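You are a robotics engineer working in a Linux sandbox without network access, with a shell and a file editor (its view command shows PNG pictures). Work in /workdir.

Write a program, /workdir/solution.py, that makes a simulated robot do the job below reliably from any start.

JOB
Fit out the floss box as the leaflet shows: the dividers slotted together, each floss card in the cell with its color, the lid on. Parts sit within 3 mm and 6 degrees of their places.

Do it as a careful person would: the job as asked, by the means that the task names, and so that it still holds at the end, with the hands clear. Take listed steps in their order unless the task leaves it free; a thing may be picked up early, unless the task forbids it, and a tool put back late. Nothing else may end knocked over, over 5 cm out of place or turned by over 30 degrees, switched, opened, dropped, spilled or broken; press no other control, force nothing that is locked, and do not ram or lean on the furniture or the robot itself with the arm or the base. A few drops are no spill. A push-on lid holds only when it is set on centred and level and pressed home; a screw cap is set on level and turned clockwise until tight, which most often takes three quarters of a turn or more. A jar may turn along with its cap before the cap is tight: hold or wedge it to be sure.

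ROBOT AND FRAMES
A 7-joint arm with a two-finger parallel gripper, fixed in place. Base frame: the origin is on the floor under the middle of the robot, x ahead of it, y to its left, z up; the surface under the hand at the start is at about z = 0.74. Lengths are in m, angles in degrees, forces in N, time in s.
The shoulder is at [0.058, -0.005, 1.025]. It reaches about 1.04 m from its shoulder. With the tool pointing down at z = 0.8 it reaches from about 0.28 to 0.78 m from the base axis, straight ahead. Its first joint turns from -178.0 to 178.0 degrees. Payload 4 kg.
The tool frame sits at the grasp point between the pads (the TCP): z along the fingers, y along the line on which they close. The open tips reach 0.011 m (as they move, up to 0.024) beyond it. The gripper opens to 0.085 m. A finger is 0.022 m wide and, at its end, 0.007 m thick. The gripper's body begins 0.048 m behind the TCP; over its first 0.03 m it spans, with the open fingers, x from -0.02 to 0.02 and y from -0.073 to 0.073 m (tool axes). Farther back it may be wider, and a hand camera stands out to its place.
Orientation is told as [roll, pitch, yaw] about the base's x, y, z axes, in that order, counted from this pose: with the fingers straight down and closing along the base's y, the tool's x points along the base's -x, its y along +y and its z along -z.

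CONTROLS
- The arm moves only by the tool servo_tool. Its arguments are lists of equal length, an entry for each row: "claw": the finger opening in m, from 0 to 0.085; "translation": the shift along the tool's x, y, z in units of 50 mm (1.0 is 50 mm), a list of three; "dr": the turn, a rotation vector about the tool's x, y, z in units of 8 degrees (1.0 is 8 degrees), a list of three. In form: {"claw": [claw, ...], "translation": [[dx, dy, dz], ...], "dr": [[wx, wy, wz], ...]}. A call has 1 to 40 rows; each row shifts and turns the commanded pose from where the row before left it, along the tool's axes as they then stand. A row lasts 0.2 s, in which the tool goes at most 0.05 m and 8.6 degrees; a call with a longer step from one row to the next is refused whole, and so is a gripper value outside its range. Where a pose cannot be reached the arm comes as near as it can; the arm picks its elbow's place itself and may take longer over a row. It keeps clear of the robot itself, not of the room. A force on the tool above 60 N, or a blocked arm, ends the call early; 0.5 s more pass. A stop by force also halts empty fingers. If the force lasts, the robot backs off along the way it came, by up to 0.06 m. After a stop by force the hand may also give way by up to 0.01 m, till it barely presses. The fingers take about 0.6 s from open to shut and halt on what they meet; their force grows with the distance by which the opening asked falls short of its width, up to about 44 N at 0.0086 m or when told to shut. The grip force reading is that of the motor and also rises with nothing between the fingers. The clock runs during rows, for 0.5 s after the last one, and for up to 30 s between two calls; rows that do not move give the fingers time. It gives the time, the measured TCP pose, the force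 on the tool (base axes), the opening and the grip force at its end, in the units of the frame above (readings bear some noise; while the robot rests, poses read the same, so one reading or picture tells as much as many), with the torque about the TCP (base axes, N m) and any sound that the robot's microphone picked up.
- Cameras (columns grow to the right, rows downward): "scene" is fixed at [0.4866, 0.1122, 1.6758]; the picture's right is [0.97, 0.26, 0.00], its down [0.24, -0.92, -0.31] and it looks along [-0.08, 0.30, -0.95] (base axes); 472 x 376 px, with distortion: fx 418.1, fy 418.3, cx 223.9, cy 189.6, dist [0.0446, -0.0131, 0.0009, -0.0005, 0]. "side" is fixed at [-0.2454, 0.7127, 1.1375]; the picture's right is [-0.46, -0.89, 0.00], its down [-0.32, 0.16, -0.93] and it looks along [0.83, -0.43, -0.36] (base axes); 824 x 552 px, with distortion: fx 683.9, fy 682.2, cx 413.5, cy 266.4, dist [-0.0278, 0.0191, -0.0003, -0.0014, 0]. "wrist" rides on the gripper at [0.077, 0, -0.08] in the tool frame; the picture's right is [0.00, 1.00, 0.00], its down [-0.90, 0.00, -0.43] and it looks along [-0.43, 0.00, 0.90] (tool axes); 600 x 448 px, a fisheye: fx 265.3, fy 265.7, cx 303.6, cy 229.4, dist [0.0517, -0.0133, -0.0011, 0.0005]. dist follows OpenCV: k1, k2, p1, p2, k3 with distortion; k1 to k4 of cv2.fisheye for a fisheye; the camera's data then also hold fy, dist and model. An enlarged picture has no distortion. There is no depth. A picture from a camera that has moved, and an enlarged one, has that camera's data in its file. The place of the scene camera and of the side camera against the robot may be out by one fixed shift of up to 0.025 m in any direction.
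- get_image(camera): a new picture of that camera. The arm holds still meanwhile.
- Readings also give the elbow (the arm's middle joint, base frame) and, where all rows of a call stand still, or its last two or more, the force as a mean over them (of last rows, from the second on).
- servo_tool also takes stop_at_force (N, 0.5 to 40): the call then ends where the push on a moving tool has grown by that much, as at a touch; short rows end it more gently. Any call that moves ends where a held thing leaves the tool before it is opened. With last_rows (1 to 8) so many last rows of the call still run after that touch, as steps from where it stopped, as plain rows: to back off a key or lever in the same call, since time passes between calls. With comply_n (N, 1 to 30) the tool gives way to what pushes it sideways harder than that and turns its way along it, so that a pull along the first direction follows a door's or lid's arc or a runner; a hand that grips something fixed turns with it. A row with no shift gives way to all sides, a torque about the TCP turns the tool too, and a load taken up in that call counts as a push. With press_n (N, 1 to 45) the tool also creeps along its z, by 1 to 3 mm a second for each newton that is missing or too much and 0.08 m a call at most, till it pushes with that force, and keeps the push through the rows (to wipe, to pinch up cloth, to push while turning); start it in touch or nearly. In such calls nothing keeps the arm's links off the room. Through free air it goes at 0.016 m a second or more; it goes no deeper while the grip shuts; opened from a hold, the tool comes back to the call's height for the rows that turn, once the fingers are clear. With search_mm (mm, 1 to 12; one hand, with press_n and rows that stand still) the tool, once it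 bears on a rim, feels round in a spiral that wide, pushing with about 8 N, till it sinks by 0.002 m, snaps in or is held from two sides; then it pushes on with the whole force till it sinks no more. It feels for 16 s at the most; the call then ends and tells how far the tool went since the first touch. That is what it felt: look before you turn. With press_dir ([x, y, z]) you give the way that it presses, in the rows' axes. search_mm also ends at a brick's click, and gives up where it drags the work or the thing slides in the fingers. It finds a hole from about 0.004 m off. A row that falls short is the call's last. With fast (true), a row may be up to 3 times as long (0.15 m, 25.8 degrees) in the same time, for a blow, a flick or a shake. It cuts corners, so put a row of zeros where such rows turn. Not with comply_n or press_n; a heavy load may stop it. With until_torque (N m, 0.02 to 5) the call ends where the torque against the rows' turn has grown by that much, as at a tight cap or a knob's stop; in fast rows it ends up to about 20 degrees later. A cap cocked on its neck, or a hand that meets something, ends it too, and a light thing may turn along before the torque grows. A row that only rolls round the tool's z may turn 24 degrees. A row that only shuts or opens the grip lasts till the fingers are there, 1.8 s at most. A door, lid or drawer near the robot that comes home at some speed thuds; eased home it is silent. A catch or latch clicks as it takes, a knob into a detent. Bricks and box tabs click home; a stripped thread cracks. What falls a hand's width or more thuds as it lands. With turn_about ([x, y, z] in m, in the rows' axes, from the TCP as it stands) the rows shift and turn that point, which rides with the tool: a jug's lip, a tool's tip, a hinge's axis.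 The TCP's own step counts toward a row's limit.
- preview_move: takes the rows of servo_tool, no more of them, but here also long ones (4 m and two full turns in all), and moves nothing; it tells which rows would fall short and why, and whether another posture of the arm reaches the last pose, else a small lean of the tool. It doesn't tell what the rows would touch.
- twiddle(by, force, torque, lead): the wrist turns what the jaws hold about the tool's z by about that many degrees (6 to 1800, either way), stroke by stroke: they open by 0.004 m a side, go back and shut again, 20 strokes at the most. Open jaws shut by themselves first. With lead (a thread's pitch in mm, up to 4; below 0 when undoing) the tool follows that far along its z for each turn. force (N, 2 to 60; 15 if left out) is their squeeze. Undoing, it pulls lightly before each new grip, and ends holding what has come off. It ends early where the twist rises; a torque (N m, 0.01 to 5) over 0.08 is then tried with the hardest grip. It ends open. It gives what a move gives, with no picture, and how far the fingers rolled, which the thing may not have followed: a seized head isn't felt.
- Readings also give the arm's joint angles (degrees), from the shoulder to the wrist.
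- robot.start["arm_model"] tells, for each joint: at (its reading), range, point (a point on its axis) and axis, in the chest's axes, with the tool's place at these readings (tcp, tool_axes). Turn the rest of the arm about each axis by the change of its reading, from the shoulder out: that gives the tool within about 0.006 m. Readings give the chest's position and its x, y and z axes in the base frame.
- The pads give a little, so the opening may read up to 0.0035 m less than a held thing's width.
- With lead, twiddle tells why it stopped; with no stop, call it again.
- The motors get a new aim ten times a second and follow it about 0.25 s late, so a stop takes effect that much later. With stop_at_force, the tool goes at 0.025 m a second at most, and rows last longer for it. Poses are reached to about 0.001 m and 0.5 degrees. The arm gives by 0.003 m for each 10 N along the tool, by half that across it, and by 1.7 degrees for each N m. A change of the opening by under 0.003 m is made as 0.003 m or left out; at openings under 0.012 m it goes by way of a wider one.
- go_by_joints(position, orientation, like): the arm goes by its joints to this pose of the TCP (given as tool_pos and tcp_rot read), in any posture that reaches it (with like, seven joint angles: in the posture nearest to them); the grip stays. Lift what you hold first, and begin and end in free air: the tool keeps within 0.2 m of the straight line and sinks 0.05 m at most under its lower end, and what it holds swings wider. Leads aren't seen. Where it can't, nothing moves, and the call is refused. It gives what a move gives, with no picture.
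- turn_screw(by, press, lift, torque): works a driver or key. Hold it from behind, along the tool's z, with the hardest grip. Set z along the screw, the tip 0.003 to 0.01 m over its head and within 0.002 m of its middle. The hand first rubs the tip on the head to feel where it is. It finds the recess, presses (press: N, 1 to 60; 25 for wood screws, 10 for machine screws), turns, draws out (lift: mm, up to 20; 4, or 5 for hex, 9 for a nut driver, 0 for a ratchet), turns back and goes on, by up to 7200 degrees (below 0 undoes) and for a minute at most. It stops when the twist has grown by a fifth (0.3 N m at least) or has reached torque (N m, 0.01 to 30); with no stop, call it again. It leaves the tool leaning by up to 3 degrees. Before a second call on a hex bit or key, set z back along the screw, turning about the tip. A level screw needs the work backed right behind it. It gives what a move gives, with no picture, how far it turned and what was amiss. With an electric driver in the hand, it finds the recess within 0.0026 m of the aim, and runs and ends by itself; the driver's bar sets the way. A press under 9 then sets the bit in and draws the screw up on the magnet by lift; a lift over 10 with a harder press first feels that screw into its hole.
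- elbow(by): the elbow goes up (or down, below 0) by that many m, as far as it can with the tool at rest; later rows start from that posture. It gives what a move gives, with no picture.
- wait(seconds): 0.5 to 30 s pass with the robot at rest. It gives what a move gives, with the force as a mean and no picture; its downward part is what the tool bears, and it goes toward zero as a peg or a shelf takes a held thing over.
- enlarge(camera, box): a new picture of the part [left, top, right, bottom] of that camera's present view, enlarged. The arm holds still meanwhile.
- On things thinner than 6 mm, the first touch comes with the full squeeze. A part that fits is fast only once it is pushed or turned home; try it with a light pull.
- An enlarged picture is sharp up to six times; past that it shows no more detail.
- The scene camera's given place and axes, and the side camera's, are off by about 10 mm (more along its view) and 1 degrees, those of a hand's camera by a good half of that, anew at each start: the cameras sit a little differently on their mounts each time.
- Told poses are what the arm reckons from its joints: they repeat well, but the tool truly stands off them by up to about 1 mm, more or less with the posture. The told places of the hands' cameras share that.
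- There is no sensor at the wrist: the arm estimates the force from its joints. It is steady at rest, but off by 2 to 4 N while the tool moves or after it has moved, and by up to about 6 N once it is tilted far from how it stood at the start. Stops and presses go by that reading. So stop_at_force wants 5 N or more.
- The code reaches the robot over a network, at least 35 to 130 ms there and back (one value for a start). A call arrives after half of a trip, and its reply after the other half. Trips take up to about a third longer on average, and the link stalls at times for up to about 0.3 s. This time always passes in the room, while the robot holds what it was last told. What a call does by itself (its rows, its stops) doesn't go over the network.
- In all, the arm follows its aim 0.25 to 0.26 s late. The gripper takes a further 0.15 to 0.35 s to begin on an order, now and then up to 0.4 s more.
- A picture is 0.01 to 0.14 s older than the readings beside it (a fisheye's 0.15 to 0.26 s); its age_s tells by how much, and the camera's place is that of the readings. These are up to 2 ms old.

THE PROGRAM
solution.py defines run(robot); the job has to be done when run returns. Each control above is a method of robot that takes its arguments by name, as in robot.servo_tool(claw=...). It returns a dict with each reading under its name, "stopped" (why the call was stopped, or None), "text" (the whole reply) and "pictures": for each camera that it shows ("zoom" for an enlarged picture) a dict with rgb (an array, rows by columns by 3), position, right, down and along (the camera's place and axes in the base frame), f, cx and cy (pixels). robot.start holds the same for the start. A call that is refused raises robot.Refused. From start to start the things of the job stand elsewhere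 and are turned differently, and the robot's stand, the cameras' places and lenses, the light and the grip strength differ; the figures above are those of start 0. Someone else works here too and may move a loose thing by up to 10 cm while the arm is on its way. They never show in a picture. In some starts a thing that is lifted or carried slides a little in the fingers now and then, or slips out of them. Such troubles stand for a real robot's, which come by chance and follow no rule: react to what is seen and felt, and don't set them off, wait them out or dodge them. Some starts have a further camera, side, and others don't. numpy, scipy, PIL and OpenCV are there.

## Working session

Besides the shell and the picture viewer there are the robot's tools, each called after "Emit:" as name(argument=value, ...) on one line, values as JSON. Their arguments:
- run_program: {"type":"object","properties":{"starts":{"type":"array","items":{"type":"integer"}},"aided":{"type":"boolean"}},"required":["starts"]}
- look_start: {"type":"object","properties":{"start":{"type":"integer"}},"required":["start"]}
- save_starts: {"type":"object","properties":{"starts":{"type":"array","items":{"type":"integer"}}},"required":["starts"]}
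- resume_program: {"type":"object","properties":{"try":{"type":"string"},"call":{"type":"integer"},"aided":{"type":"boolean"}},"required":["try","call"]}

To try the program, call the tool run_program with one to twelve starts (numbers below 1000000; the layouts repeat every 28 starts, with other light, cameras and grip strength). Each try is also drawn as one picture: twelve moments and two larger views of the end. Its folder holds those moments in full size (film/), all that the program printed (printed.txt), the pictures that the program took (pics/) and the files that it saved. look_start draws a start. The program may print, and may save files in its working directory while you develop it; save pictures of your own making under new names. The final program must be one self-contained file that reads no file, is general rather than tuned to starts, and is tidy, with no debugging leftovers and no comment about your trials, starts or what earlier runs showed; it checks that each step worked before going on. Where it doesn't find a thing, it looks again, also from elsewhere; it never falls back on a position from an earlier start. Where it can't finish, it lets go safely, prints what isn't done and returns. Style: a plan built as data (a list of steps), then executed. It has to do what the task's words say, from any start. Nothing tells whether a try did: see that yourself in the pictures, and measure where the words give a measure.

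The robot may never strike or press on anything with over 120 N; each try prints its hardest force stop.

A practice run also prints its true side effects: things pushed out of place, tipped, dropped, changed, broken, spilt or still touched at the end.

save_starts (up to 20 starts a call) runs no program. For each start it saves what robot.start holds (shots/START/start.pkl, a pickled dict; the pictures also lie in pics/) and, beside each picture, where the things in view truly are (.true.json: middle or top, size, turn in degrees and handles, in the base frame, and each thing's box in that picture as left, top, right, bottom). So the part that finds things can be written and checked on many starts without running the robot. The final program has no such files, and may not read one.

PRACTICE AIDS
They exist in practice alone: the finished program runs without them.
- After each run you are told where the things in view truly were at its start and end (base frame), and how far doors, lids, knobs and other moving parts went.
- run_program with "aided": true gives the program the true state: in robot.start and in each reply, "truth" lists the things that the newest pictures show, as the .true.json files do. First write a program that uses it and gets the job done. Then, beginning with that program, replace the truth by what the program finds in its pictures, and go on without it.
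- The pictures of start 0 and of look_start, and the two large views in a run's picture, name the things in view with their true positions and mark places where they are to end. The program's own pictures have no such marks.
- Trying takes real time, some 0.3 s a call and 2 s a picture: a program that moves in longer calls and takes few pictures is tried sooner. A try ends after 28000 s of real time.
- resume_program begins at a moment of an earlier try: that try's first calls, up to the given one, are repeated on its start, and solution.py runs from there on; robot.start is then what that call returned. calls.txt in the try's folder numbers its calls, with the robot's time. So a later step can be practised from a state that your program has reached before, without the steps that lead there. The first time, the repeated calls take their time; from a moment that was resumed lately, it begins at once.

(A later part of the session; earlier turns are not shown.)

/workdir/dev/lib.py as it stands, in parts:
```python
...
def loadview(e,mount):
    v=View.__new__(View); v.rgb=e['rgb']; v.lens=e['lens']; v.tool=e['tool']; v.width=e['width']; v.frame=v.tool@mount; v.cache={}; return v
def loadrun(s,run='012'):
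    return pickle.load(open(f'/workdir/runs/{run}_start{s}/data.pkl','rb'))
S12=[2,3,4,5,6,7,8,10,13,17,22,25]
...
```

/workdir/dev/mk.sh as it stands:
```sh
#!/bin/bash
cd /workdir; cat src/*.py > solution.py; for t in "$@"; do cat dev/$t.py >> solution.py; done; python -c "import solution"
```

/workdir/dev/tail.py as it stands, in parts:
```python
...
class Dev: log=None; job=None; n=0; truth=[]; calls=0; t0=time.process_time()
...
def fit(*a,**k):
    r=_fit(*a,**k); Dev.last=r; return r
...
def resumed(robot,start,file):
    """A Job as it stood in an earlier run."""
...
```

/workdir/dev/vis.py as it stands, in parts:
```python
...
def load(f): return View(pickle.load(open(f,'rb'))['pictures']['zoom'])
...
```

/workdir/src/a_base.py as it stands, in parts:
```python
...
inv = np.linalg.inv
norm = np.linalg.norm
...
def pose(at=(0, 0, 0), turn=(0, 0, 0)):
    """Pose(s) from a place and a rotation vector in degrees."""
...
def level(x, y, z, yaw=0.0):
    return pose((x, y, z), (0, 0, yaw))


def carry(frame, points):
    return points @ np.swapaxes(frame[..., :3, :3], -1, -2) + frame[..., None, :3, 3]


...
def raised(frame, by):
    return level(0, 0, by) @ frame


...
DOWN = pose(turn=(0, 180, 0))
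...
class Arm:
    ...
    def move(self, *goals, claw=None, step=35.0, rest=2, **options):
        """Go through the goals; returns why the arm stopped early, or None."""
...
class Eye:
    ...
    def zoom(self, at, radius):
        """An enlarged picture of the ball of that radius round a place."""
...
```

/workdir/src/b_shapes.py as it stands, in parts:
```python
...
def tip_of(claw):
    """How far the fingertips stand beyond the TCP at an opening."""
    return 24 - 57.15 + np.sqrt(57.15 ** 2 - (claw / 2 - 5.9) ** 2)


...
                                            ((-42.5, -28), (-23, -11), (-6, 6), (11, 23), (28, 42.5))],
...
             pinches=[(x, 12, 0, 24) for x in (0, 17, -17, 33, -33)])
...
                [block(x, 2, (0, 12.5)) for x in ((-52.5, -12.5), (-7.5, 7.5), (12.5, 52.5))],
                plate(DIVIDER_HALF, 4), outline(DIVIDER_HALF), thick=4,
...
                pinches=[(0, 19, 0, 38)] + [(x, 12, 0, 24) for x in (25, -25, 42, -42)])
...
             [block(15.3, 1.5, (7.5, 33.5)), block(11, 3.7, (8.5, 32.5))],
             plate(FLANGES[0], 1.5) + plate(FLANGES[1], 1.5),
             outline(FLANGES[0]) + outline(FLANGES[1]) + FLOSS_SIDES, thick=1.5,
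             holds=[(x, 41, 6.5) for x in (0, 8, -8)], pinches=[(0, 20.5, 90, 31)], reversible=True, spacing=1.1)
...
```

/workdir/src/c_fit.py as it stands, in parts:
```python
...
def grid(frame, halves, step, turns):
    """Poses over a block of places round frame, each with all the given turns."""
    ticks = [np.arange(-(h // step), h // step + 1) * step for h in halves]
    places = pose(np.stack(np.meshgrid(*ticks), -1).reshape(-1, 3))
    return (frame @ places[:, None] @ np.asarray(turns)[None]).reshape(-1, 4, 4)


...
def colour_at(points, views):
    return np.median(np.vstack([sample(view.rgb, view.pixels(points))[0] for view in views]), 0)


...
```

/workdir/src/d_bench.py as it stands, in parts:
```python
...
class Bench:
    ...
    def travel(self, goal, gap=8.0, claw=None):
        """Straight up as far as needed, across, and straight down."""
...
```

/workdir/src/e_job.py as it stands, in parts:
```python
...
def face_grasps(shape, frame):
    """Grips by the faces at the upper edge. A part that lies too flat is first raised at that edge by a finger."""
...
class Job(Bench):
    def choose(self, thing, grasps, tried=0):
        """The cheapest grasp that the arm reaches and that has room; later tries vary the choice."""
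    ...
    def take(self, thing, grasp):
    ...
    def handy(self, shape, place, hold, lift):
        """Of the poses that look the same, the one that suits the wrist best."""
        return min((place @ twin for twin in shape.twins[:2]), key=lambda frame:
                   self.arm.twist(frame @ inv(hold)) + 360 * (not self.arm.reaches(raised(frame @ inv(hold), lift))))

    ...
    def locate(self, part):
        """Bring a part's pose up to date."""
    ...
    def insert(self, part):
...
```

View /workdir/dev/a.png

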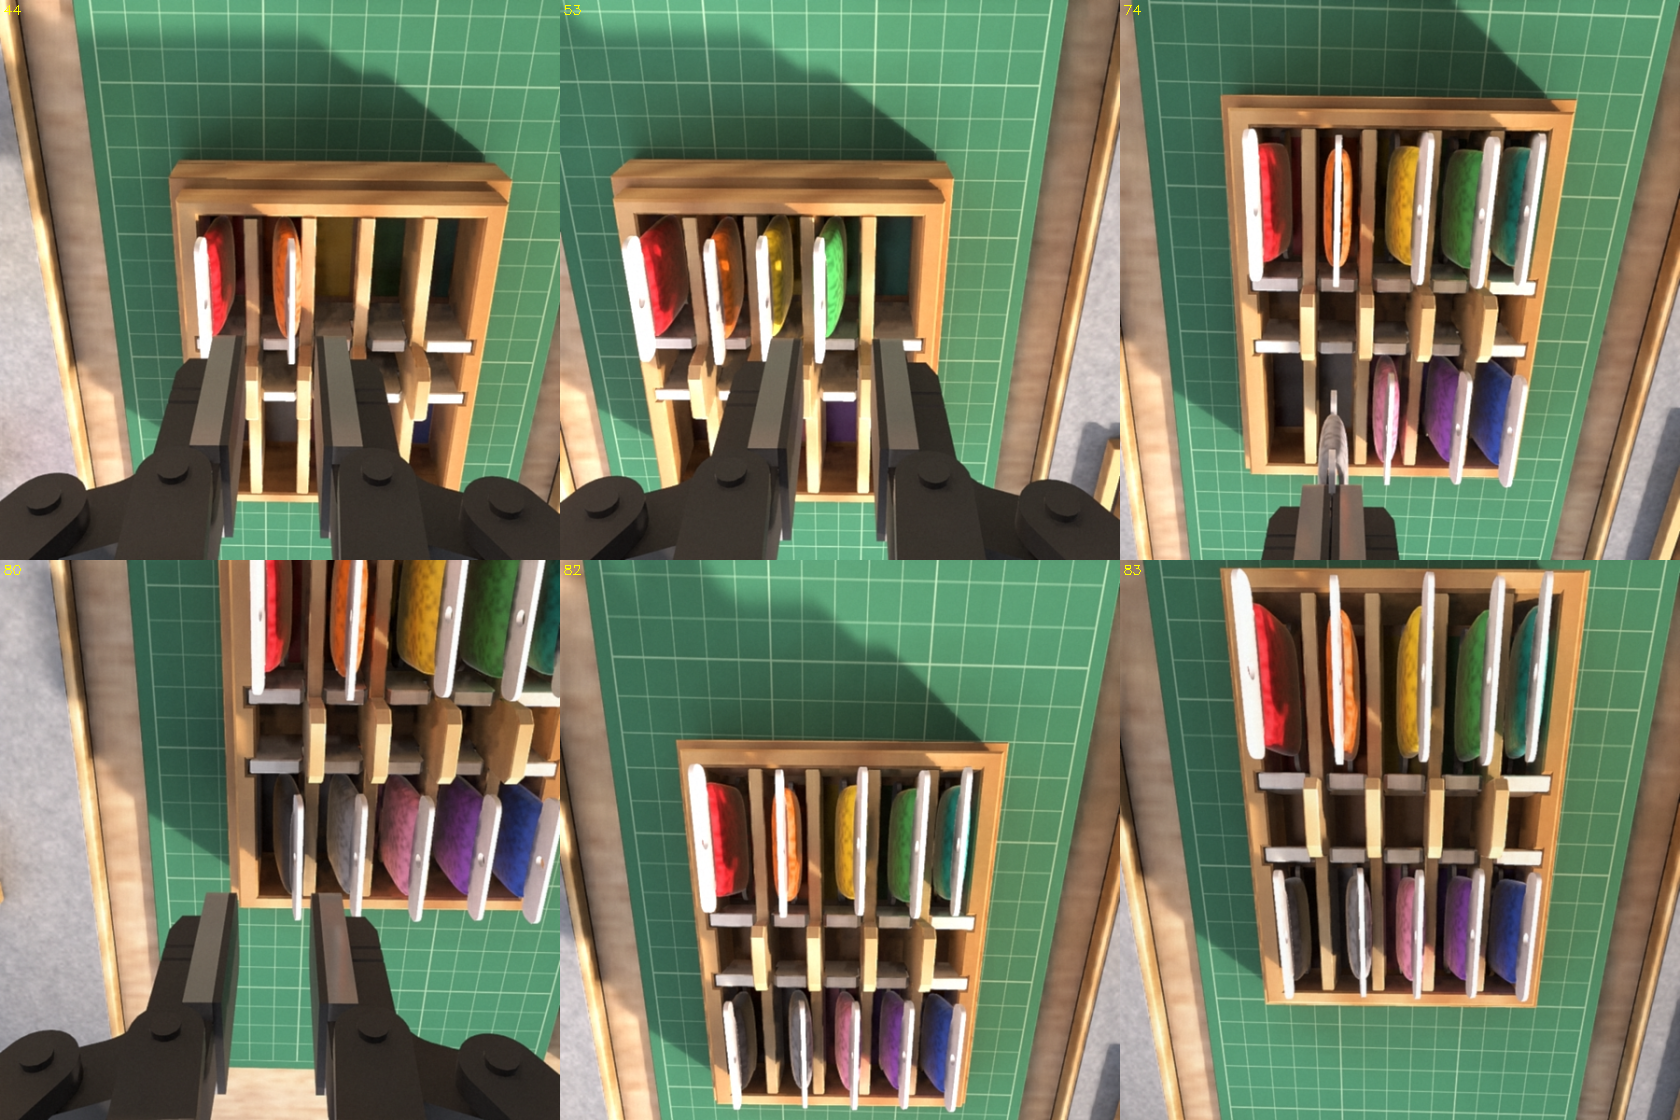

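```bash
cd /workdir && cat > dev/x2.py <<'EOF'
def run(robot):
    j=resumed(robot,7,'014_start7/s136.pkl'); part=j.parts[6]; a=j.arm
    j.travel(raised(a.aim,20))
    for target in (4,5.5,8,13):
        a.grip(0); a.move(rest=3); w=[]
        a.move(raised(a.aim,2),claw=target,rest=0); w.append((a.reading['time'],a.width))
        for k in range(2): r=robot.wait(seconds=0.5); w.append((r['time'],r['gripper_width']*1000))
        print(target,[(round(t-w[0][0],1),round(x,1)) for t,x in w])
    def tilt():
        j.eye.zoom(part.middle,80); t=min((x for x in Dev.truth if x['name']=='floss card'),key=lambda x:norm(np.multiply(x['centre'],1000)-part.middle)); return t['tilt']
    for depth,w0,w1 in [(6.5,0,0),(6.5,0,5.5),(6.5,6,6),(5,0,5.5),(5,14,14),(4,0,5.5),(4,17,17),(8,0,0),(8,6,6),(5.7,0,5.5),(5.7,12,12)]:
        j.locate(part)
        while tilt()>2:
            g=j.choose(part,face_grasps(CARD,part.pose)); j.take(part,g); j.insert(part); j.locate(part)
        grip=pose((0,0,41))@DOWN@pose((0,0,depth-tip_of(w1)))
        T=j.handy(CARD,j.box.pose@level(-17,32.5,0,90),inv(grip),0)@grip
        j.move(raised(T,20),claw=w0,rest=5); j.move(raised(T,3),step=5); j.move(T,step=2); e=(inv(T)@a.tool)[:3,3]; a.grip(w1); w=a.width; a.move(raised(T,30),step=4)
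        print(depth,w0,w1,round(w,1),e,'tilt',tilt())
EOF
dev/mk.sh tail x2
```

```text
(no output)
```

Emit:
resume_program(try="014_start7", call=136, aided=true)

```text
start 7: the program ran to its end; ended at 379 s after 130 calls; force stops 0; side effects: none; picture: runs/018_start7/film.png
truly, at the start (base frame, m): floss box middle [0.435, 0.378, 0.758], turned -45.0 degrees; comb strip middle [0.584, 0.109, 0.762], turned 45.0 degrees; comb strip middle [0.613, 0.08, 0.762], turned 45.0 degrees; tab divider middle [0.464, 0.229, 0.769], turned -45.0 degrees; tab divider middle [0.493, 0.2, 0.769], turned -45.0 degrees; tab divider middle [0.523, 0.17, 0.769], turned -45.0 degrees; tab divider middle [0.553, 0.14, 0.769], turned -45.0 degrees; floss card middle [0.302, 0.571, 0.77], turned -45.0 degrees; floss card middle [0.202, 0.536, 0.77], turned -45.0 degrees; floss card middle [0.367, 0.506, 0.77], turned -45.0 degrees; floss card middle [0.237, 0.636, 0.77], turned -45.0 degrees; floss card middle [0.267, 0.471, 0.77], turned -45.0 degrees; floss card middle [0.234, 0.504, 0.77], turned -45.0 degrees; floss card middle [0.334, 0.538, 0.77], turned -45.0 degrees; floss card middle [0.299, 0.439, 0.77], turned -45.0 degrees; floss card middle [0.269, 0.603, 0.77], turned -45.0 degrees
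truly, at the end (base frame, m): floss box middle [0.433, 0.381, 0.758], turned -45.0 degrees; comb strip middle [0.44, 0.387, 0.76], turned 135.0 degrees; comb strip middle [0.426, 0.373, 0.76], turned 135.0 degrees; tab divider middle [0.415, 0.398, 0.767], turned -45.0 degrees; tab divider middle [0.427, 0.386, 0.767], turned -45.0 degrees; tab divider middle [0.439, 0.374, 0.768], turned -45.0 degrees; tab divider middle [0.451, 0.362, 0.768], turned -44.0 degrees; floss card middle [0.432, 0.427, 0.769], turned -44.0 degrees; floss card middle [0.202, 0.536, 0.77], turned -45.0 degrees; floss card middle [0.367, 0.506, 0.77], turned -45.0 degrees; floss card middle [0.237, 0.636, 0.77], turned -45.0 degrees; floss card middle [0.267, 0.471, 0.77], turned -45.0 degrees; floss card middle [0.234, 0.504, 0.77], turned -45.0 degrees; floss card middle [0.334, 0.538, 0.77], turned -45.0 degrees; floss card middle [0.299, 0.439, 0.77], turned -45.0 degrees; floss card middle [0.269, 0.603, 0.77], turned -45.0 degrees
4 [(0.0, 3.9), (1.1, 3.9), (2.2, 3.9)]
5.5 [(0.0, 5.9), (1.1, 5.9), (2.2, 5.9)]
8 [(0.0, 8.2), (1.1, 8.2), (2.3, 8.2)]
13 [(0.0, 12.9), (1.1, 12.9), (2.2, 12.9)]
6.5 0 0 0.0 [-0.4  0.  -0.5] tilt 0
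6.5 0 5.5 5.9 [ 0.3 -0.   0.1] tilt 7
6.5 6 6 5.5 [ 0.6 -0.   0.8] tilt 0
5 0 5.5 5.9 [ 0.2 -0.2  0.1] tilt 0
5 14 14 12.9 [-0.3  0.2  0.3] tilt 0
4 0 5.5 5.9 [-0.5 -0.3  0.3] tilt 0
4 17 17 16.0 [ 0.  -0.1  0.4] tilt 0
8 0 0 0.0 [ 0.3  0.3 -0.3] tilt 0
8 6 6 5.9 [-0.4  0.3  0.6] tilt 0
5.7 0 5.5 5.9 [ 0.   0.3 -0.4] tilt 0
5.7 12 12 12.1 [-0.2  0.1 -0.7] tilt 0
```

```bash
cd /workdir && cat > dev/t15.py <<'EOF'
exec(open('/workdir/dev/lib.py').read())
cal=pickle.load(open('dev/cal.pkl','rb'))
for s in S12:
    if s==3: continue
    d=loadrun(s); M,Bx=cal[s]; z=Bx[2,3]+1.6
    Vs=[loadview(d['d'+k],M) for k in '01']; D=np.array([x['centre'] for x in d['truth'] if x['name'] in('comb strip','tab divider')])*1000
    felt=colour_at(grid(level(*D.mean(0)[:2]+40,z,45),(80,100,0),10,[np.eye(4)])[:,:3,3],Vs); o=[]
    for name,sh in(('comb strip',COMB),('tab divider',DIVIDER)):
        t=[x for x in d['truth'] if x['name']==name][-1]; T,q=fit(sh,level(*np.multiply(t['centre'][:2],1000),z,45),Vs,(2,2,1,0,0,2))
        for zz in (24,17):
            c=colour_at(carry(T,np.array([(x,0,zz) for x in(-35,-17,17,35)],float)),Vs); o.append(f"{c.astype(int)} {(c/felt)/(c/felt).mean()}")
    print(s,felt.astype(int),*o)
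EOF
python dev/t15.py
```

```text
2 [151 144 137] [255 255 254] [0.95 1.   1.05] [228 222 216] [0.98 1.   1.02] [240 200 144] [1.18 1.03 0.78] [214 177 128] [1.19 1.03 0.78]
4 [134 139 153] [249 251 254] [1.04 1.02 0.94] [217 217 225] [1.04 1.01 0.95] [219 192 155] [1.22 1.03 0.75] [213 187 154] [1.21 1.03 0.77]
5 [161 166 181] [255 255 255] [1.05 1.02 0.93] [236 239 242] [1.04 1.02 0.95] [254 248 200] [1.13 1.07 0.79] [238 226 182] [1.16 1.06 0.79]
6 [136 137 154] [254 252 255] [1.05 1.03 0.92] [221 219 228] [1.04 1.02 0.94] [235 201 164] [1.22 1.03 0.75] [216 186 154] [1.21 1.03 0.76]
7 [151 141 133] [255 255 255] [0.94 1.   1.06] [237 229 221] [0.97 1.   1.03] [254 233 172] [1.09 1.07 0.84] [243 210 153] [1.14 1.05 0.81]
8 [146 130 119] [255 254 250] [0.9  1.01 1.09] [241 226 205] [0.97 1.02 1.01] [255 227 157] [1.09 1.09 0.82] [247 212 144] [1.12 1.08 0.8 ]
10 [133 130 136] [243 239 240] [1.01 1.01 0.97] [210 201 199] [1.03 1.01 0.96] [223 185 141] [1.22 1.03 0.75] [200 165 128] [1.22 1.02 0.76]
13 [141 128 123] [254 254 252] [0.93 1.02 1.05] [229 221 211] [0.96 1.02 1.02] [247 213 152] [1.13 1.07 0.8 ] [225 190 134] [1.15 1.07 0.78]
17 [137 131 136] [255 255 254] [0.98 1.03 0.99] [227 222 219] [1.   1.02 0.97] [237 193 149] [1.21 1.03 0.76] [209 172 128] [1.21 1.04 0.75]
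22 [142 127 118] [252 238 223] [0.96 1.02 1.02] [220 201 184] [0.99 1.01 1.  ] [236 188 132] [1.17 1.04 0.79] [215 168 117] [1.19 1.04 0.78]
25 [152 151 149] [254 254 254] [0.99 1.   1.01] [229 227 220] [1.01 1.   0.99] [249 220 163] [1.17 1.04 0.79] [218 190 139] [1.19 1.04 0.77]
```

```bash
cd /workdir && ls -la . src dev && cat src/a_base.py src/b_shapes.py
```

```text
.:
total 92
drwxr-xr-x  8 agent agent  4096 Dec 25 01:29 .
drwxr-xr-x 22 root  root   4096 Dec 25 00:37 ..
drwxr-xr-x  2 agent agent  4096 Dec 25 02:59 dev
drwxr-xr-x  2 agent agent  4096 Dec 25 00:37 pics
drwxr-xr-x 39 agent agent  4096 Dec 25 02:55 runs
drwxr-xr-x 42 agent agent  4096 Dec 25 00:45 shots
-rw-r--r--  1 agent agent 60858 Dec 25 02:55 solution.py
drwxr-xr-x  2 agent agent  4096 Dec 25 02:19 src
drwxr-xr-x  3 agent agent  4096 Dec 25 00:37 start0

dev:
total 122280
drwxr-xr-x 2 agent agent      4096 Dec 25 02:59 .
drwxr-xr-x 8 agent agent      4096 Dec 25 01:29 ..
-rw-r--r-- 1 agent agent   3043190 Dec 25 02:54 a.png
-rw-r--r-- 1 agent agent      5107 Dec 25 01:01 aided.py
-rw-r--r-- 1 agent agent      1987 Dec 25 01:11 arm.py
-rw-r--r-- 1 agent agent   2899754 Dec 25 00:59 b.png
-rw-r--r-- 1 agent agent      3287 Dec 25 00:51 base.py
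-rw-r--r-- 1 agent agent      4418 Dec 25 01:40 cal.pkl
-rw-r--r-- 1 agent agent      1436 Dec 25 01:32 collect1.py
-rw-r--r-- 1 agent agent       679 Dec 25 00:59 g3.py
-rw-r--r-- 1 agent agent       739 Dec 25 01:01 g4.py
-rw-r--r-- 1 agent agent      1837 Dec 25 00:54 geo1.pkl
-rw-r--r-- 1 agent agent      3070 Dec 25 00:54 geo1.py
-rw-r--r-- 1 agent agent      1562 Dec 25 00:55 geo2.pkl
-rw-r--r-- 1 agent agent       902 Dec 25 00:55 geo2.py
-rw-r--r-- 1 agent agent 108007640 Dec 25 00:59 geo3.pkl
-rw-r--r-- 1 agent agent      2450 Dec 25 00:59 geo3.py
-rw-r--r-- 1 agent agent      3289 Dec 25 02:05 lib.py
-rw-r--r-- 1 agent agent      1036 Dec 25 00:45 m1.py
-rwxr-xr-x 1 agent agent       135 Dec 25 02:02 mk.sh
-rw-r--r-- 1 agent agent       697 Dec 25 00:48 mont.py
-rw-r--r-- 1 agent agent       587 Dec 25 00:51 reach.py
-rw-r--r-- 1 agent agent   3758941 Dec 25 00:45 scenes0.png
-rw-r--r-- 1 agent agent   3660882 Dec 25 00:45 scenes12.png
-rw-r--r-- 1 agent agent   3660792 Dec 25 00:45 scenes24.png
-rw-r--r-- 1 agent agent       732 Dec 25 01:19 show.py
-rwxr-xr-x 1 agent agent       471 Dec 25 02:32 sum.sh
-rw-r--r-- 1 agent agent       793 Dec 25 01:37 t1.py
-rw-r--r-- 1 agent agent      1137 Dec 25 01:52 t10.py
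-rw-r--r-- 1 agent agent       883 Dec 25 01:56 t11.py
-rw-r--r-- 1 agent agent      1315 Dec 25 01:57 t12.py
-rw-r--r-- 1 agent agent       783 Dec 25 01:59 t13.py
-rw-r--r-- 1 agent agent       259 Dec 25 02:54 t14.py
-rw-r--r-- 1 agent agent       807 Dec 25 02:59 t15.py
-rw-r--r-- 1 agent agent      1016 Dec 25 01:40 t2.py
-rw-r--r-- 1 agent agent       844 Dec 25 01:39 t3.py
-rw-r--r-- 1 agent agent       377 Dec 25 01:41 t4.py
-rw-r--r-- 1 agent agent       529 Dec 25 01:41 t5.py
-rw-r--r-- 1 agent agent      1006 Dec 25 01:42 t6.py
-rw-r--r-- 1 agent agent      1569 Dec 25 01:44 t7.py
-rw-r--r-- 1 agent agent      1915 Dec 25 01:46 t8.py
-rw-r--r-- 1 agent agent      1860 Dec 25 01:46 t9.py
-rw-r--r-- 1 agent agent      4757 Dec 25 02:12 tail.py
-rw-r--r-- 1 agent agent      3105 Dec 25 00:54 vis.py
-rw-r--r-- 1 agent agent       684 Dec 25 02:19 x1.py
-rw-r--r-- 1 agent agent      1283 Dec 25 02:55 x2.py

src:
total 72
drwxr-xr-x 2 agent agent  4096 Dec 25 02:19 .
drwxr-xr-x 8 agent agent  4096 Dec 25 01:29 ..
-rw-r--r-- 1 agent agent 11381 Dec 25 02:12 a_base.py
-rw-r--r-- 1 agent agent  8965 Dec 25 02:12 b_shapes.py
-rw-r--r-- 1 agent agent 10670 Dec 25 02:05 c_fit.py
-rw-r--r-- 1 agent agent 11744 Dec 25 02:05 d_bench.py
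-rw-r--r-- 1 agent agent 11066 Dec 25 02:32 e_job.py
-rw-r--r-- 1 agent agent   992 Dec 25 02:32 f_plan.py
"""Fit out the floss box: comb strips, tab dividers, floss cards, lid.

Lengths are in mm and angles in degrees; a pose is a 4 x 4 matrix in the base frame.
"""
import functools
import itertools

import cv2
import numpy as np
from scipy.optimize import least_squares, linear_sum_assignment
from scipy.spatial.distance import cdist
from scipy.spatial.transform import Rotation

inv = np.linalg.inv
norm = np.linalg.norm


class Trouble(Exception):
    """Something did not go as intended."""


# ---------------------------------------------------------------- poses

def pose(at=(0, 0, 0), turn=(0, 0, 0)):
    """Pose(s) from a place and a rotation vector in degrees."""
    at, turn = np.broadcast_arrays(np.asarray(at, float), np.asarray(turn, float))
    out = np.zeros(at.shape[:-1] + (4, 4))
    out[..., :3, :3] = Rotation.from_rotvec(np.radians(turn)).as_matrix()
    out[..., :3, 3] = at
    out[..., 3, 3] = 1
    return out


def level(x, y, z, yaw=0.0):
    return pose((x, y, z), (0, 0, yaw))


def carry(frame, points):
    return points @ np.swapaxes(frame[..., :3, :3], -1, -2) + frame[..., None, :3, 3]


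def turn_of(frame):
    return np.degrees(Rotation.from_matrix(frame[..., :3, :3]).as_rotvec())


def yaw_of(frame):
    return np.degrees(np.arctan2(frame[1, 0] - frame[0, 1], frame[0, 0] + frame[1, 1]))


def tilt_of(frame):
    return np.degrees(np.arccos(np.clip(frame[..., 2, 2], -1, 1)))


def raised(frame, by):
    return level(0, 0, by) @ frame


def wrap(angle, middle=0.0, period=360.0):
    return (angle - middle + period / 2) % period - period / 2 + middle


DOWN = pose(turn=(0, 180, 0))
HALF_TURN = level(0, 0, 0, 180)


# ---------------------------------------------------------------- arm

class Arm:
    """Straight moves of the tool, in poses."""

    def __init__(self, robot):
        self.robot = robot
        self.reading = robot.start
        self.aim = self.tool
        self.claw = self.width
        model = robot.start["arm_model"]
        shoulder, elbow, wrist = 1000 * np.array(model["point"])[[1, 3, 5]]
        self.shoulder = shoulder + np.multiply(robot.start["chest position"], 1000)
        self.span = norm(elbow - shoulder) + norm(wrist - elbow) - 12
        self.hand = norm(np.multiply(model["tcp"], 1000) - wrist)

    @property
    def tool(self):
        frame = level(*np.multiply(self.reading["tool_pos"], 1000))
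        frame[:3, :3] = Rotation.from_euler("xyz", self.reading["tcp_rot"], degrees=True).as_matrix()
        return frame @ DOWN

    @property
    def width(self):
        return 1000 * self.reading["gripper_width"]

    def easy_yaw(self, at):
        """The yaw at which the last joint is in the middle of its range: camera away from the robot."""
        return np.degrees(np.arctan2(at[1] - self.shoulder[1], at[0] - self.shoulder[0])) - 180

    def twist(self, frame):
        return abs(self.split(frame)[6])

    def reaches(self, frame):
        return norm(frame[:3, 3] - self.hand * frame[:3, 2] - self.shoulder) < self.span

    def split(self, frame):
        """A tool pose as place, lean from the vertical and wrist turn from the easy yaw."""
        axis = np.cross((0, 0, -1), frame[:3, 2])
        lean = axis / max(norm(axis), 1e-9) * (180 - tilt_of(frame))
        yaw = yaw_of(pose(turn=-lean) @ frame @ DOWN)
        return np.r_[frame[:3, 3], lean, wrap(yaw - self.easy_yaw(frame[:3, 3]))]

    def join(self, parts):
        return pose(parts[:3], parts[3:6]) @ level(0, 0, 0, parts[6] + self.easy_yaw(parts[:3])) @ DOWN

    def between(self, start, goal, step):
        """The poses after start on the straight way to the goal."""
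        a, b = self.split(start), self.split(goal)
        turning = norm(b[3:6] - a[3:6]) + abs(b[6] - a[6]) + norm(b[:2] - a[:2]) / 8
        count = int(np.ceil(max(1, norm(b[:3] - a[:3]) / step, turning / min(7.5, 1.5 * step))))
        return [self.join(a + (b - a) * (k + 1) / count) for k in range(count)]

    def rows(self, start, goals, step):
        frames = [start]
        for goal in goals:
            frames += self.between(frames[-1], goal, step)
        steps = inv(np.array(frames[:-1])) @ np.array(frames[1:])
        return (steps[:, :3, 3] / 50).tolist(), (turn_of(steps) / 8).tolist()

    def move(self, *goals, claw=None, step=35.0, rest=2, **options):
        """Go through the goals; returns why the arm stopped early, or None."""
        self.claw = self.claw if claw is None else claw
        shifts, turns = self.rows(self.aim, goals, step) if goals else ([], [])
        shifts, turns = shifts + [[0, 0, 0]] * rest, turns + [[0, 0, 0]] * rest
        for k in range(0, len(shifts), 40):
            self.reading = self.robot.servo_tool(claw=[self.claw / 1000] * len(shifts[k:k + 40]),
                                                 translation=shifts[k:k + 40], dr=turns[k:k + 40], **options)
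            if self.reading["stopped"]:
                self.aim = self.tool
                return self.reading["stopped"]
        self.aim = goals[-1] if goals else self.aim
        miss = inv(self.aim) @ self.tool
        if norm(miss[:3, 3]) > 2.5 or norm(turn_of(miss)) > 1.5:
            self.aim = self.tool
            return "fell short"
        if goals and rest and not options:
            self.aim = pose((self.tool - self.aim)[:3, 3] / 2) @ self.aim
        return None

    def grip(self, claw):
        self.move(claw=claw, rest=1)
        return self.width


# ---------------------------------------------------------------- pictures

WAYS = 12


class View:
    """A picture with the pose of its camera."""

    def __init__(self, picture):
        self.rgb = picture["rgb"]
        self.lens = {key: value for key, value in picture.items() if key != "rgb"}
        self.frame = level(*np.multiply(picture["position"], 1000))
        axes = np.column_stack([picture["right"], picture["down"], picture["along"]])
        self.frame[:3, :3] = Rotation.from_matrix(axes).as_matrix()
        self.cache = {}

    def pixels(self, points):
        lens = self.lens
        x, y, z = np.moveaxis((points - self.frame[:3, 3]) @ self.frame[:3, :3], -1, 0)
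        if lens.get("model") == "fisheye":
            off = np.hypot(x, y) + 1e-9
            angle = np.arctan2(off, z)
            gain = angle * np.polyval(np.r_[lens["dist"][::-1], 1], angle ** 2) / off
        else:
            gain = 1 / np.maximum(z, 1e-3)
            if "dist" in lens:
                square = np.minimum((x * x + y * y) * gain ** 2, 2)
                gain = gain * (1 + lens["dist"][0] * square + lens["dist"][1] * square ** 2)
        return np.stack([lens["f"] * x * gain + lens["cx"], lens.get("fy", lens["f"]) * y * gain + lens["cy"]], -1)

    def plan(self, middle, half, grain):
        """The picture laid onto the level plane through middle; also gives each cell's place."""
        ticks = np.arange(-half, half + 1, grain)
        places = np.stack(np.broadcast_arrays(ticks[None], ticks[:, None], 0.0), -1) + middle
        uv = self.pixels(places).astype(np.float32)
        return cv2.remap(self.rgb, uv[..., 0], uv[..., 1], cv2.INTER_LINEAR), places

    def grain(self, at):
        """The width of a pixel at a place."""
        return abs((at - self.frame[:3, 3]) @ self.frame[:3, 2]) / self.lens["f"]

    def shows(self, uv, margin=4):
        return ((uv > margin) & (uv < np.array(self.rgb.shape[1::-1]) - 1 - margin)).all(-1)

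    def tones(self, faint):
        """The picture over its local brightness; for the clear lid its violet tinge is brought out."""
        if faint not in self.cache:
            tones = cv2.GaussianBlur(self.rgb.astype(np.float32), (0, 0), 1.5 if faint else 0.8)
            tones /= cv2.GaussianBlur(tones.mean(2), (0, 0), 20)[..., None] + 25
            self.cache[faint] = tones @ np.float32([[.7, 2.5, 0], [.7, -5, 0], [.7, 2.5, 0]]) if faint else tones
        return self.cache[faint]

    def edges(self, faint, slack):
        """For each of WAYS directions: how strong an edge of that direction lies within slack pixels."""
        if (faint, None) not in self.cache:
            dx, dy = (cv2.Sobel(self.tones(faint), cv2.CV_32F, *d) / 8 for d in ((1, 0), (0, 1)))
            xx, yy, xy = (dx * dx).sum(2), (dy * dy).sum(2), (dx * dy).sum(2)
            angle, size = np.arctan2(2 * xy, xx - yy) / 2, np.sqrt(xx + yy)
            ridge = cv2.Canny(*((5000 * size * f(angle)).astype(np.int16) for f in (np.cos, np.sin)), 60, 100,
                              L2gradient=True) > 0
            rows, columns = np.nonzero(ridge)
            off = wrap(np.degrees(angle[ridge]) - 180 / WAYS * np.arange(WAYS)[:, None], period=180)
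            maps = np.zeros((WAYS,) + ridge.shape, np.uint8)
            maps[:, rows, columns] = 255 * size[ridge] / (size[ridge] + 0.03) * np.clip(1.6 - abs(off) / 18, 0, 1)
            self.cache[faint, None] = maps
        if (faint, slack) not in self.cache:
            disc = cv2.getStructuringElement(cv2.MORPH_ELLIPSE, (2 * slack + 1,) * 2)
            self.cache[faint, slack] = np.array([cv2.GaussianBlur(cv2.dilate(m, disc), (0, 0), 0.3 + 0.6 * slack)
                                                 for m in self.cache[faint, None]])
        return self.cache[faint, slack]


def sample(image, uv):
    uv = (uv if uv.ndim == 3 else uv[None]).astype(np.float32)
    return cv2.remap(image, uv[..., 0], uv[..., 1], cv2.INTER_LINEAR, borderMode=cv2.BORDER_REPLICATE)


class Eye:
    """The wrist camera. Its mount is corrected once it has been measured."""

    def __init__(self, arm):
        self.arm = arm
        self.lens = View(arm.robot.start["pictures"]["wrist"])
        self.told = inv(arm.tool) @ self.lens.frame
        self.mount = self.told.copy()

    def view(self, picture):
        view = View(picture)
        view.tool, view.width = self.arm.tool, self.arm.width
        view.tool[:3, :3] = view.frame[:3, :3] @ self.told[:3, :3].T
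        view.frame = view.tool @ self.mount
        return view

    def wide(self):
        return self.view(self.arm.robot.get_image(camera="wrist")["pictures"]["wrist"])

    def zoom(self, at, radius):
        """An enlarged picture of the ball of that radius round a place."""
        self.lens.frame = self.arm.tool @ self.mount
        rows, columns = self.lens.rgb.shape[:2]
        half = np.clip(self.lens.lens["f"] * np.arctan(radius / norm(at - self.lens.frame[:3, 3])), 45, 150)
        u, v = np.clip(self.lens.pixels(np.asarray(at, float)), half, (columns - half, rows - half))
        box = [int(round(c)) for c in (u - half, v - half, u + half, v + half)]
        return self.view(self.arm.robot.enlarge(camera="wrist", box=box)["pictures"]["zoom"])

    def stand(self, at, distance, turn=0.0, lean=25.0, swing=0.0, ahead=12.0):
        """A reachable tool pose that shows a place from that distance, ahead of the picture's middle."""
        for extra in range(0, 60, 4):
            frame = level(*at, self.arm.easy_yaw(at)) @ pose(turn=(0, lean + extra, 0)) @ pose(turn=(swing, 0, 0))
            camera = frame @ level(0, 0, 0, turn) @ DOWN @ pose(turn=turn_of(self.mount))
            sight = camera[:3, :3] @ (0, -np.sin(np.radians(ahead)), np.cos(np.radians(ahead)))
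            camera[:3, 3] -= distance * sight
            if self.arm.reaches(camera @ inv(self.mount)):
                break
        return camera @ inv(self.mount)


# ---------------------------------------------------------------- shapes

def block(x, y, z):
    """A block from its three ranges; a single number stands for minus to plus that."""
    return np.array([sorted(r) if np.ndim(r) else (-r, r) for r in (x, y, z)], float).T


def loop(corners):
    return list(zip(corners, corners[1:] + corners[:1]))


def ring(x, y, z):
    (x0, y0, _), (x1, y1, _) = block(x, y, 0)
    return loop([(x0, y0, z), (x1, y0, z), (x1, y1, z), (x0, y1, z)])


def outline(half, y=0.0):
    """The edges round a plate, from the (x, z) corners of its right half."""
    return loop([(x, y, z) for x, z in half + [(-x, z) for x, z in half[::-1]]])


def plate(half, thick):
    across = [((s * x, -thick / 2, z), (s * x, thick / 2, z)) for x, z in half for s in (1, -1)]
    return outline(half, thick / 2) + outline(half, -thick / 2) + across


def dots(edges, spacing, least=0, lengthwise=1.0):
    """Points along edges, with the edges' directions; those along x may stand wider apart."""
    points, ways = [], []
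    for a, b in np.array(edges, float):
        length = norm(b - a)
        count = max(round(length / spacing / (lengthwise if abs(b - a)[0] > 0.9 * length else 1) + 0.2), least)
        points += [a + (b - a) * (0.5 + 0.9 * ((k + 0.5) / count - 0.5)) for k in range(count)]
        ways += [(b - a) / length] * count
    return np.array(points), np.array(ways)


def screened(points, eye, blocks):
    """Which points lie behind one of the blocks."""
    ray = eye - points
    ray = np.where(abs(ray) < 1e-9, 1e-9, ray)[:, None]
    near, far = (blocks[:, 0] + 0.2 - points[:, None]) / ray, (blocks[:, 1] - 0.2 - points[:, None]) / ray
    enter, leave = np.minimum(near, far).max(2), np.maximum(near, far).min(2)
    return ((leave > np.maximum(enter, 0)) & (enter < 1)).any(1)


def surface(blocks, spacing=2.0):
    points = []
    for low, high in blocks:
        ticks = [np.linspace(a, b, 2 + int((b - a) / spacing)) for a, b in zip(low, high)]
        cells = np.stack(np.meshgrid(*ticks), -1).reshape(-1, 3)
        points.append(cells[((cells == low) | (cells == high)).any(1)])
    return np.vstack(points)


class Shape:
    """What a thing fills (blocks), its edges, and a few points on them for a first search."""

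    def __init__(self, blocks, edges=None, rough=None, spacing=1.5, lengthwise=1.0, faint=False):
        self.blocks, self.faint = np.array(blocks), faint
        self.low, self.high = self.blocks[:, 0].min(0), self.blocks[:, 1].max(0)
        self.middle = (self.low + self.high) / 2
        self.twins = [np.eye(4), HALF_TURN]
        if edges:
            self.points, self.ways = dots(edges, spacing, 2, lengthwise)
            self.rough = dots(rough or edges, 4 * spacing)

    def skin(self):
        return surface(self.blocks)

    def corners(self):
        return surface(self.blocks, 25)

    def room(self, frame, points):
        """How far the nearest of the points stays outside."""
        points = carry(inv(frame), points)
        points = points[((points > self.low - 5) & (points < self.high + 5)).all(1)][:, None]
        return np.maximum(self.blocks[:, 0] - points, points - self.blocks[:, 1]).max(2).min(initial=5)

    def seen(self, frame, view, others):
        points = carry(frame, self.points)
        keep = view.shows(view.pixels(points))
        for shape, place in [(self, frame), (hand_shape(view.width), view.tool), *others]:
            local = carry(inv(place), np.vstack([points[keep], view.frame[:3, 3]]))
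            keep[keep] = ~screened(local[:-1], local[-1], shape.blocks)
        return keep


def tip_of(claw):
    """How far the fingertips stand beyond the TCP at an opening."""
    return 24 - 57.15 + np.sqrt(57.15 ** 2 - (claw / 2 - 5.9) ** 2)


def hand_shape(claw):
    return hand_at(round(2 * claw) / 4)


@functools.lru_cache(None)
def hand_at(gap):
    tip = tip_of(2 * gap)
    finger = [(11, 0, 7, 0, 38), (7.5, 7, 11.5, 6.5, 9.5), (7.5, 7, 15, 9.5, 26), (14, 4, 24, 26, 40),
              (19, 3, 36, 40, 52), (19, 3, 52 - gap / 2, 52, tip + 48)]
    blocks = [block(x, (s * (gap + y0), s * (gap + y1)), (tip - z0, tip - z1))
              for x, y0, y1, z0, z1 in finger for s in (1, -1)]
    return Shape(blocks + [block(20, 52 + gap / 2, (-78, -48)), block(45, 52 + gap / 2, (-220, -78))])


PADS = Shape([block(12, 12, (-14, 24))])


class Plate(Shape):
    """A flat part: x along it, y through it, z up from its lower edge.

    holds are places (x, z, depth) on the upper edge for a grip by the faces; pinches are places (x, z, direction,
    width) for a grip across the part where it lies flat.
    """

    def __init__(self, blocks, edges, rough, thick, holds, pinches, reversible=False, spacing=1.5):
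        super().__init__(blocks, edges, rough, spacing, lengthwise=2)
        self.thick, self.holds, self.pinches = thick, holds, pinches
        self.height = self.high[2]
        if reversible:
            self.twins += [pose((0, 0, self.height), (180, 0, 0)) @ twin for twin in self.twins]


COMB_HALF = [(41.5, 0), (42.5, 1), (42.5, 24)] + [
    corner for x in (25.5, 8.5) for corner in
    ((x + 3.7, 24), (x + 2.5, 22), (x + 2.5, 11.5), (x - 2.5, 11.5), (x - 2.5, 22), (x - 3.7, 24))]
COMB = Plate([block(42.5, 2, (0, 11.5))] + [block(x, 2, (11.5, 24)) for x in
                                            ((-42.5, -28), (-23, -11), (-6, 6), (11, 23), (28, 42.5))],
             plate(COMB_HALF, 4), outline(COMB_HALF), thick=4, holds=[(x, 24, 9) for x in (0, 17, -17, 25, -25)],
             pinches=[(x, 12, 0, 24) for x in (0, 17, -17, 33, -33)])

DIVIDER_HALF = [(6.3, 0), (7.5, 2), (7.5, 12.5), (12.5, 12.5), (12.5, 2), (13.7, 0), (51.5, 0), (52.5, 1), (52.5, 24),
                (10, 24), (10, 35), (7, 38)]
DIVIDER = Plate([block(52.5, 2, (12.5, 24)), block(10, 2, (24, 35)), block(7, 2, (35, 38))] +
                [block(x, 2, (0, 12.5)) for x in ((-52.5, -12.5), (-7.5, 7.5), (12.5, 52.5))],
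                plate(DIVIDER_HALF, 4), outline(DIVIDER_HALF), thick=4,
                holds=[(0, 38, 7)] + [(x, 24, 7) for x in (27, -27, 38, -38)],
                pinches=[(0, 19, 0, 38)] + [(x, 12, 0, 24) for x in (25, -25, 42, -42)])

FLANGES = [[(16.2, z), (19, z + 2.2), (19, z + 5.3), (16.2, z + 7.5)] for z in (0, 33.5)]
FLOSS_SIDES = [((x, 0, 9), (x, 0, 32)) for x in (-15.5, 15.5)]
CARD = Plate([block(18, .75, z) for z in ((0, 7.5), (33.5, 41))] + [block(19, .75, z) for z in ((2, 5.5), (35.5, 39))] +
             [block(15.3, 1.5, (7.5, 33.5)), block(11, 3.7, (8.5, 32.5))],
             plate(FLANGES[0], 1.5) + plate(FLANGES[1], 1.5),
             outline(FLANGES[0]) + outline(FLANGES[1]) + FLOSS_SIDES, thick=1.5,
             holds=[(x, 41, 6.5) for x in (0, 8, -8)], pinches=[(0, 20.5, 90, 31)], reversible=True, spacing=1.1)

COLOURS = {"red": (165, 40, 50), "orange": (225, 110, 50), "yellow": (225, 185, 55), "green": (65, 130, 60),
           "teal": (30, 115, 115), "blue": (45, 65, 145), "purple": (120, 70, 160), "pink": (235, 145, 175),
           "grey": (145, 140, 145), "black": (50, 47, 50)}
FLOSS = {"red": (163, 66, 63), "orange": (173, 89, 44), "yellow": (163, 137, 42), "green": (49, 97, 55),
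         "teal": (55, 109, 104), "blue": (48, 70, 135), "purple": (104, 62, 129), "pink": (170, 104, 129),
         "grey": (117, 110, 110), "black": (62, 60, 58)}
CELLS = {name: (side * (17 * (k % 5) - 34), side * 32.5)
         for k, name in enumerate(COLOURS) for side in [1 if k < 5 else -1]}
WALLS = ([block(x, 57.5, (0, 23.5)) for x in ((-46.5, -40.5), (40.5, 46.5))] +
         [block(46.5, y, (0, 23.5)) for y in ((-57.5, -53), (53, 57.5))] +
         [block(x, 61, (0, 14)) for x in ((-50, -46), (46, 50))] +
         [block(50, y, (0, 14)) for y in ((-61, -57), (57, 61))] + [block(50, 61, (-5, 0))])
PATCHES = [edge for x, y in CELLS.values() for edge in ring((x - 6, x + 6), (y - 18, y + 18), 0)]
BOX_FLOOR = Shape(WALLS, PATCHES, spacing=2)
BOX = Shape(WALLS, PATCHES + ring(45.8, 56.8, 24) + ring(46.5, 57.5, 23.3) + ring(41.2, 53.7, 24) +
            ring(40.5, 53, 23.3) + ring(50, 61, 13.4), spacing=3)


def circle(radius, z):
    return loop([(radius * np.cos(a), radius * np.sin(a), z) for a in np.arange(20) * np.pi / 10])


KNOB_COLOUR, MAT_COLOUR = (130, 60, 170), (60, 125, 90)
LID = Shape([block(49.5, 60.5, (0, 33))] + [block(x, y, (33, 52.5)) for x, y in ((8.8, 3), (6.6, 6.6), (3, 8.8))],
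            ring(49.5, 60.5, 33) + ring(49.8, 60.8, 0) + circle(9.4, 52.5) + circle(9.5, 33.5), spacing=2, faint=True)
LID_SEAT = level(0, 0, 14)
RAILS = {shape: Shape([block(length, (side * gap, side * (gap + 5)), (0, 5.5)) for side in (1, -1)],
                      ring(length, (gap, gap + 5), 5.5) + ring(length, (-gap, -gap - 5), 5.5))
         for shape, length, gap in ((COMB, 31, 2.3), (DIVIDER, 39.5, 2.3), (CARD, 19, 1.1))}
TABLE, FELT_OVER_FLOOR, MAT_UNDER_FLOOR = 740, 1.6, 5.2
```

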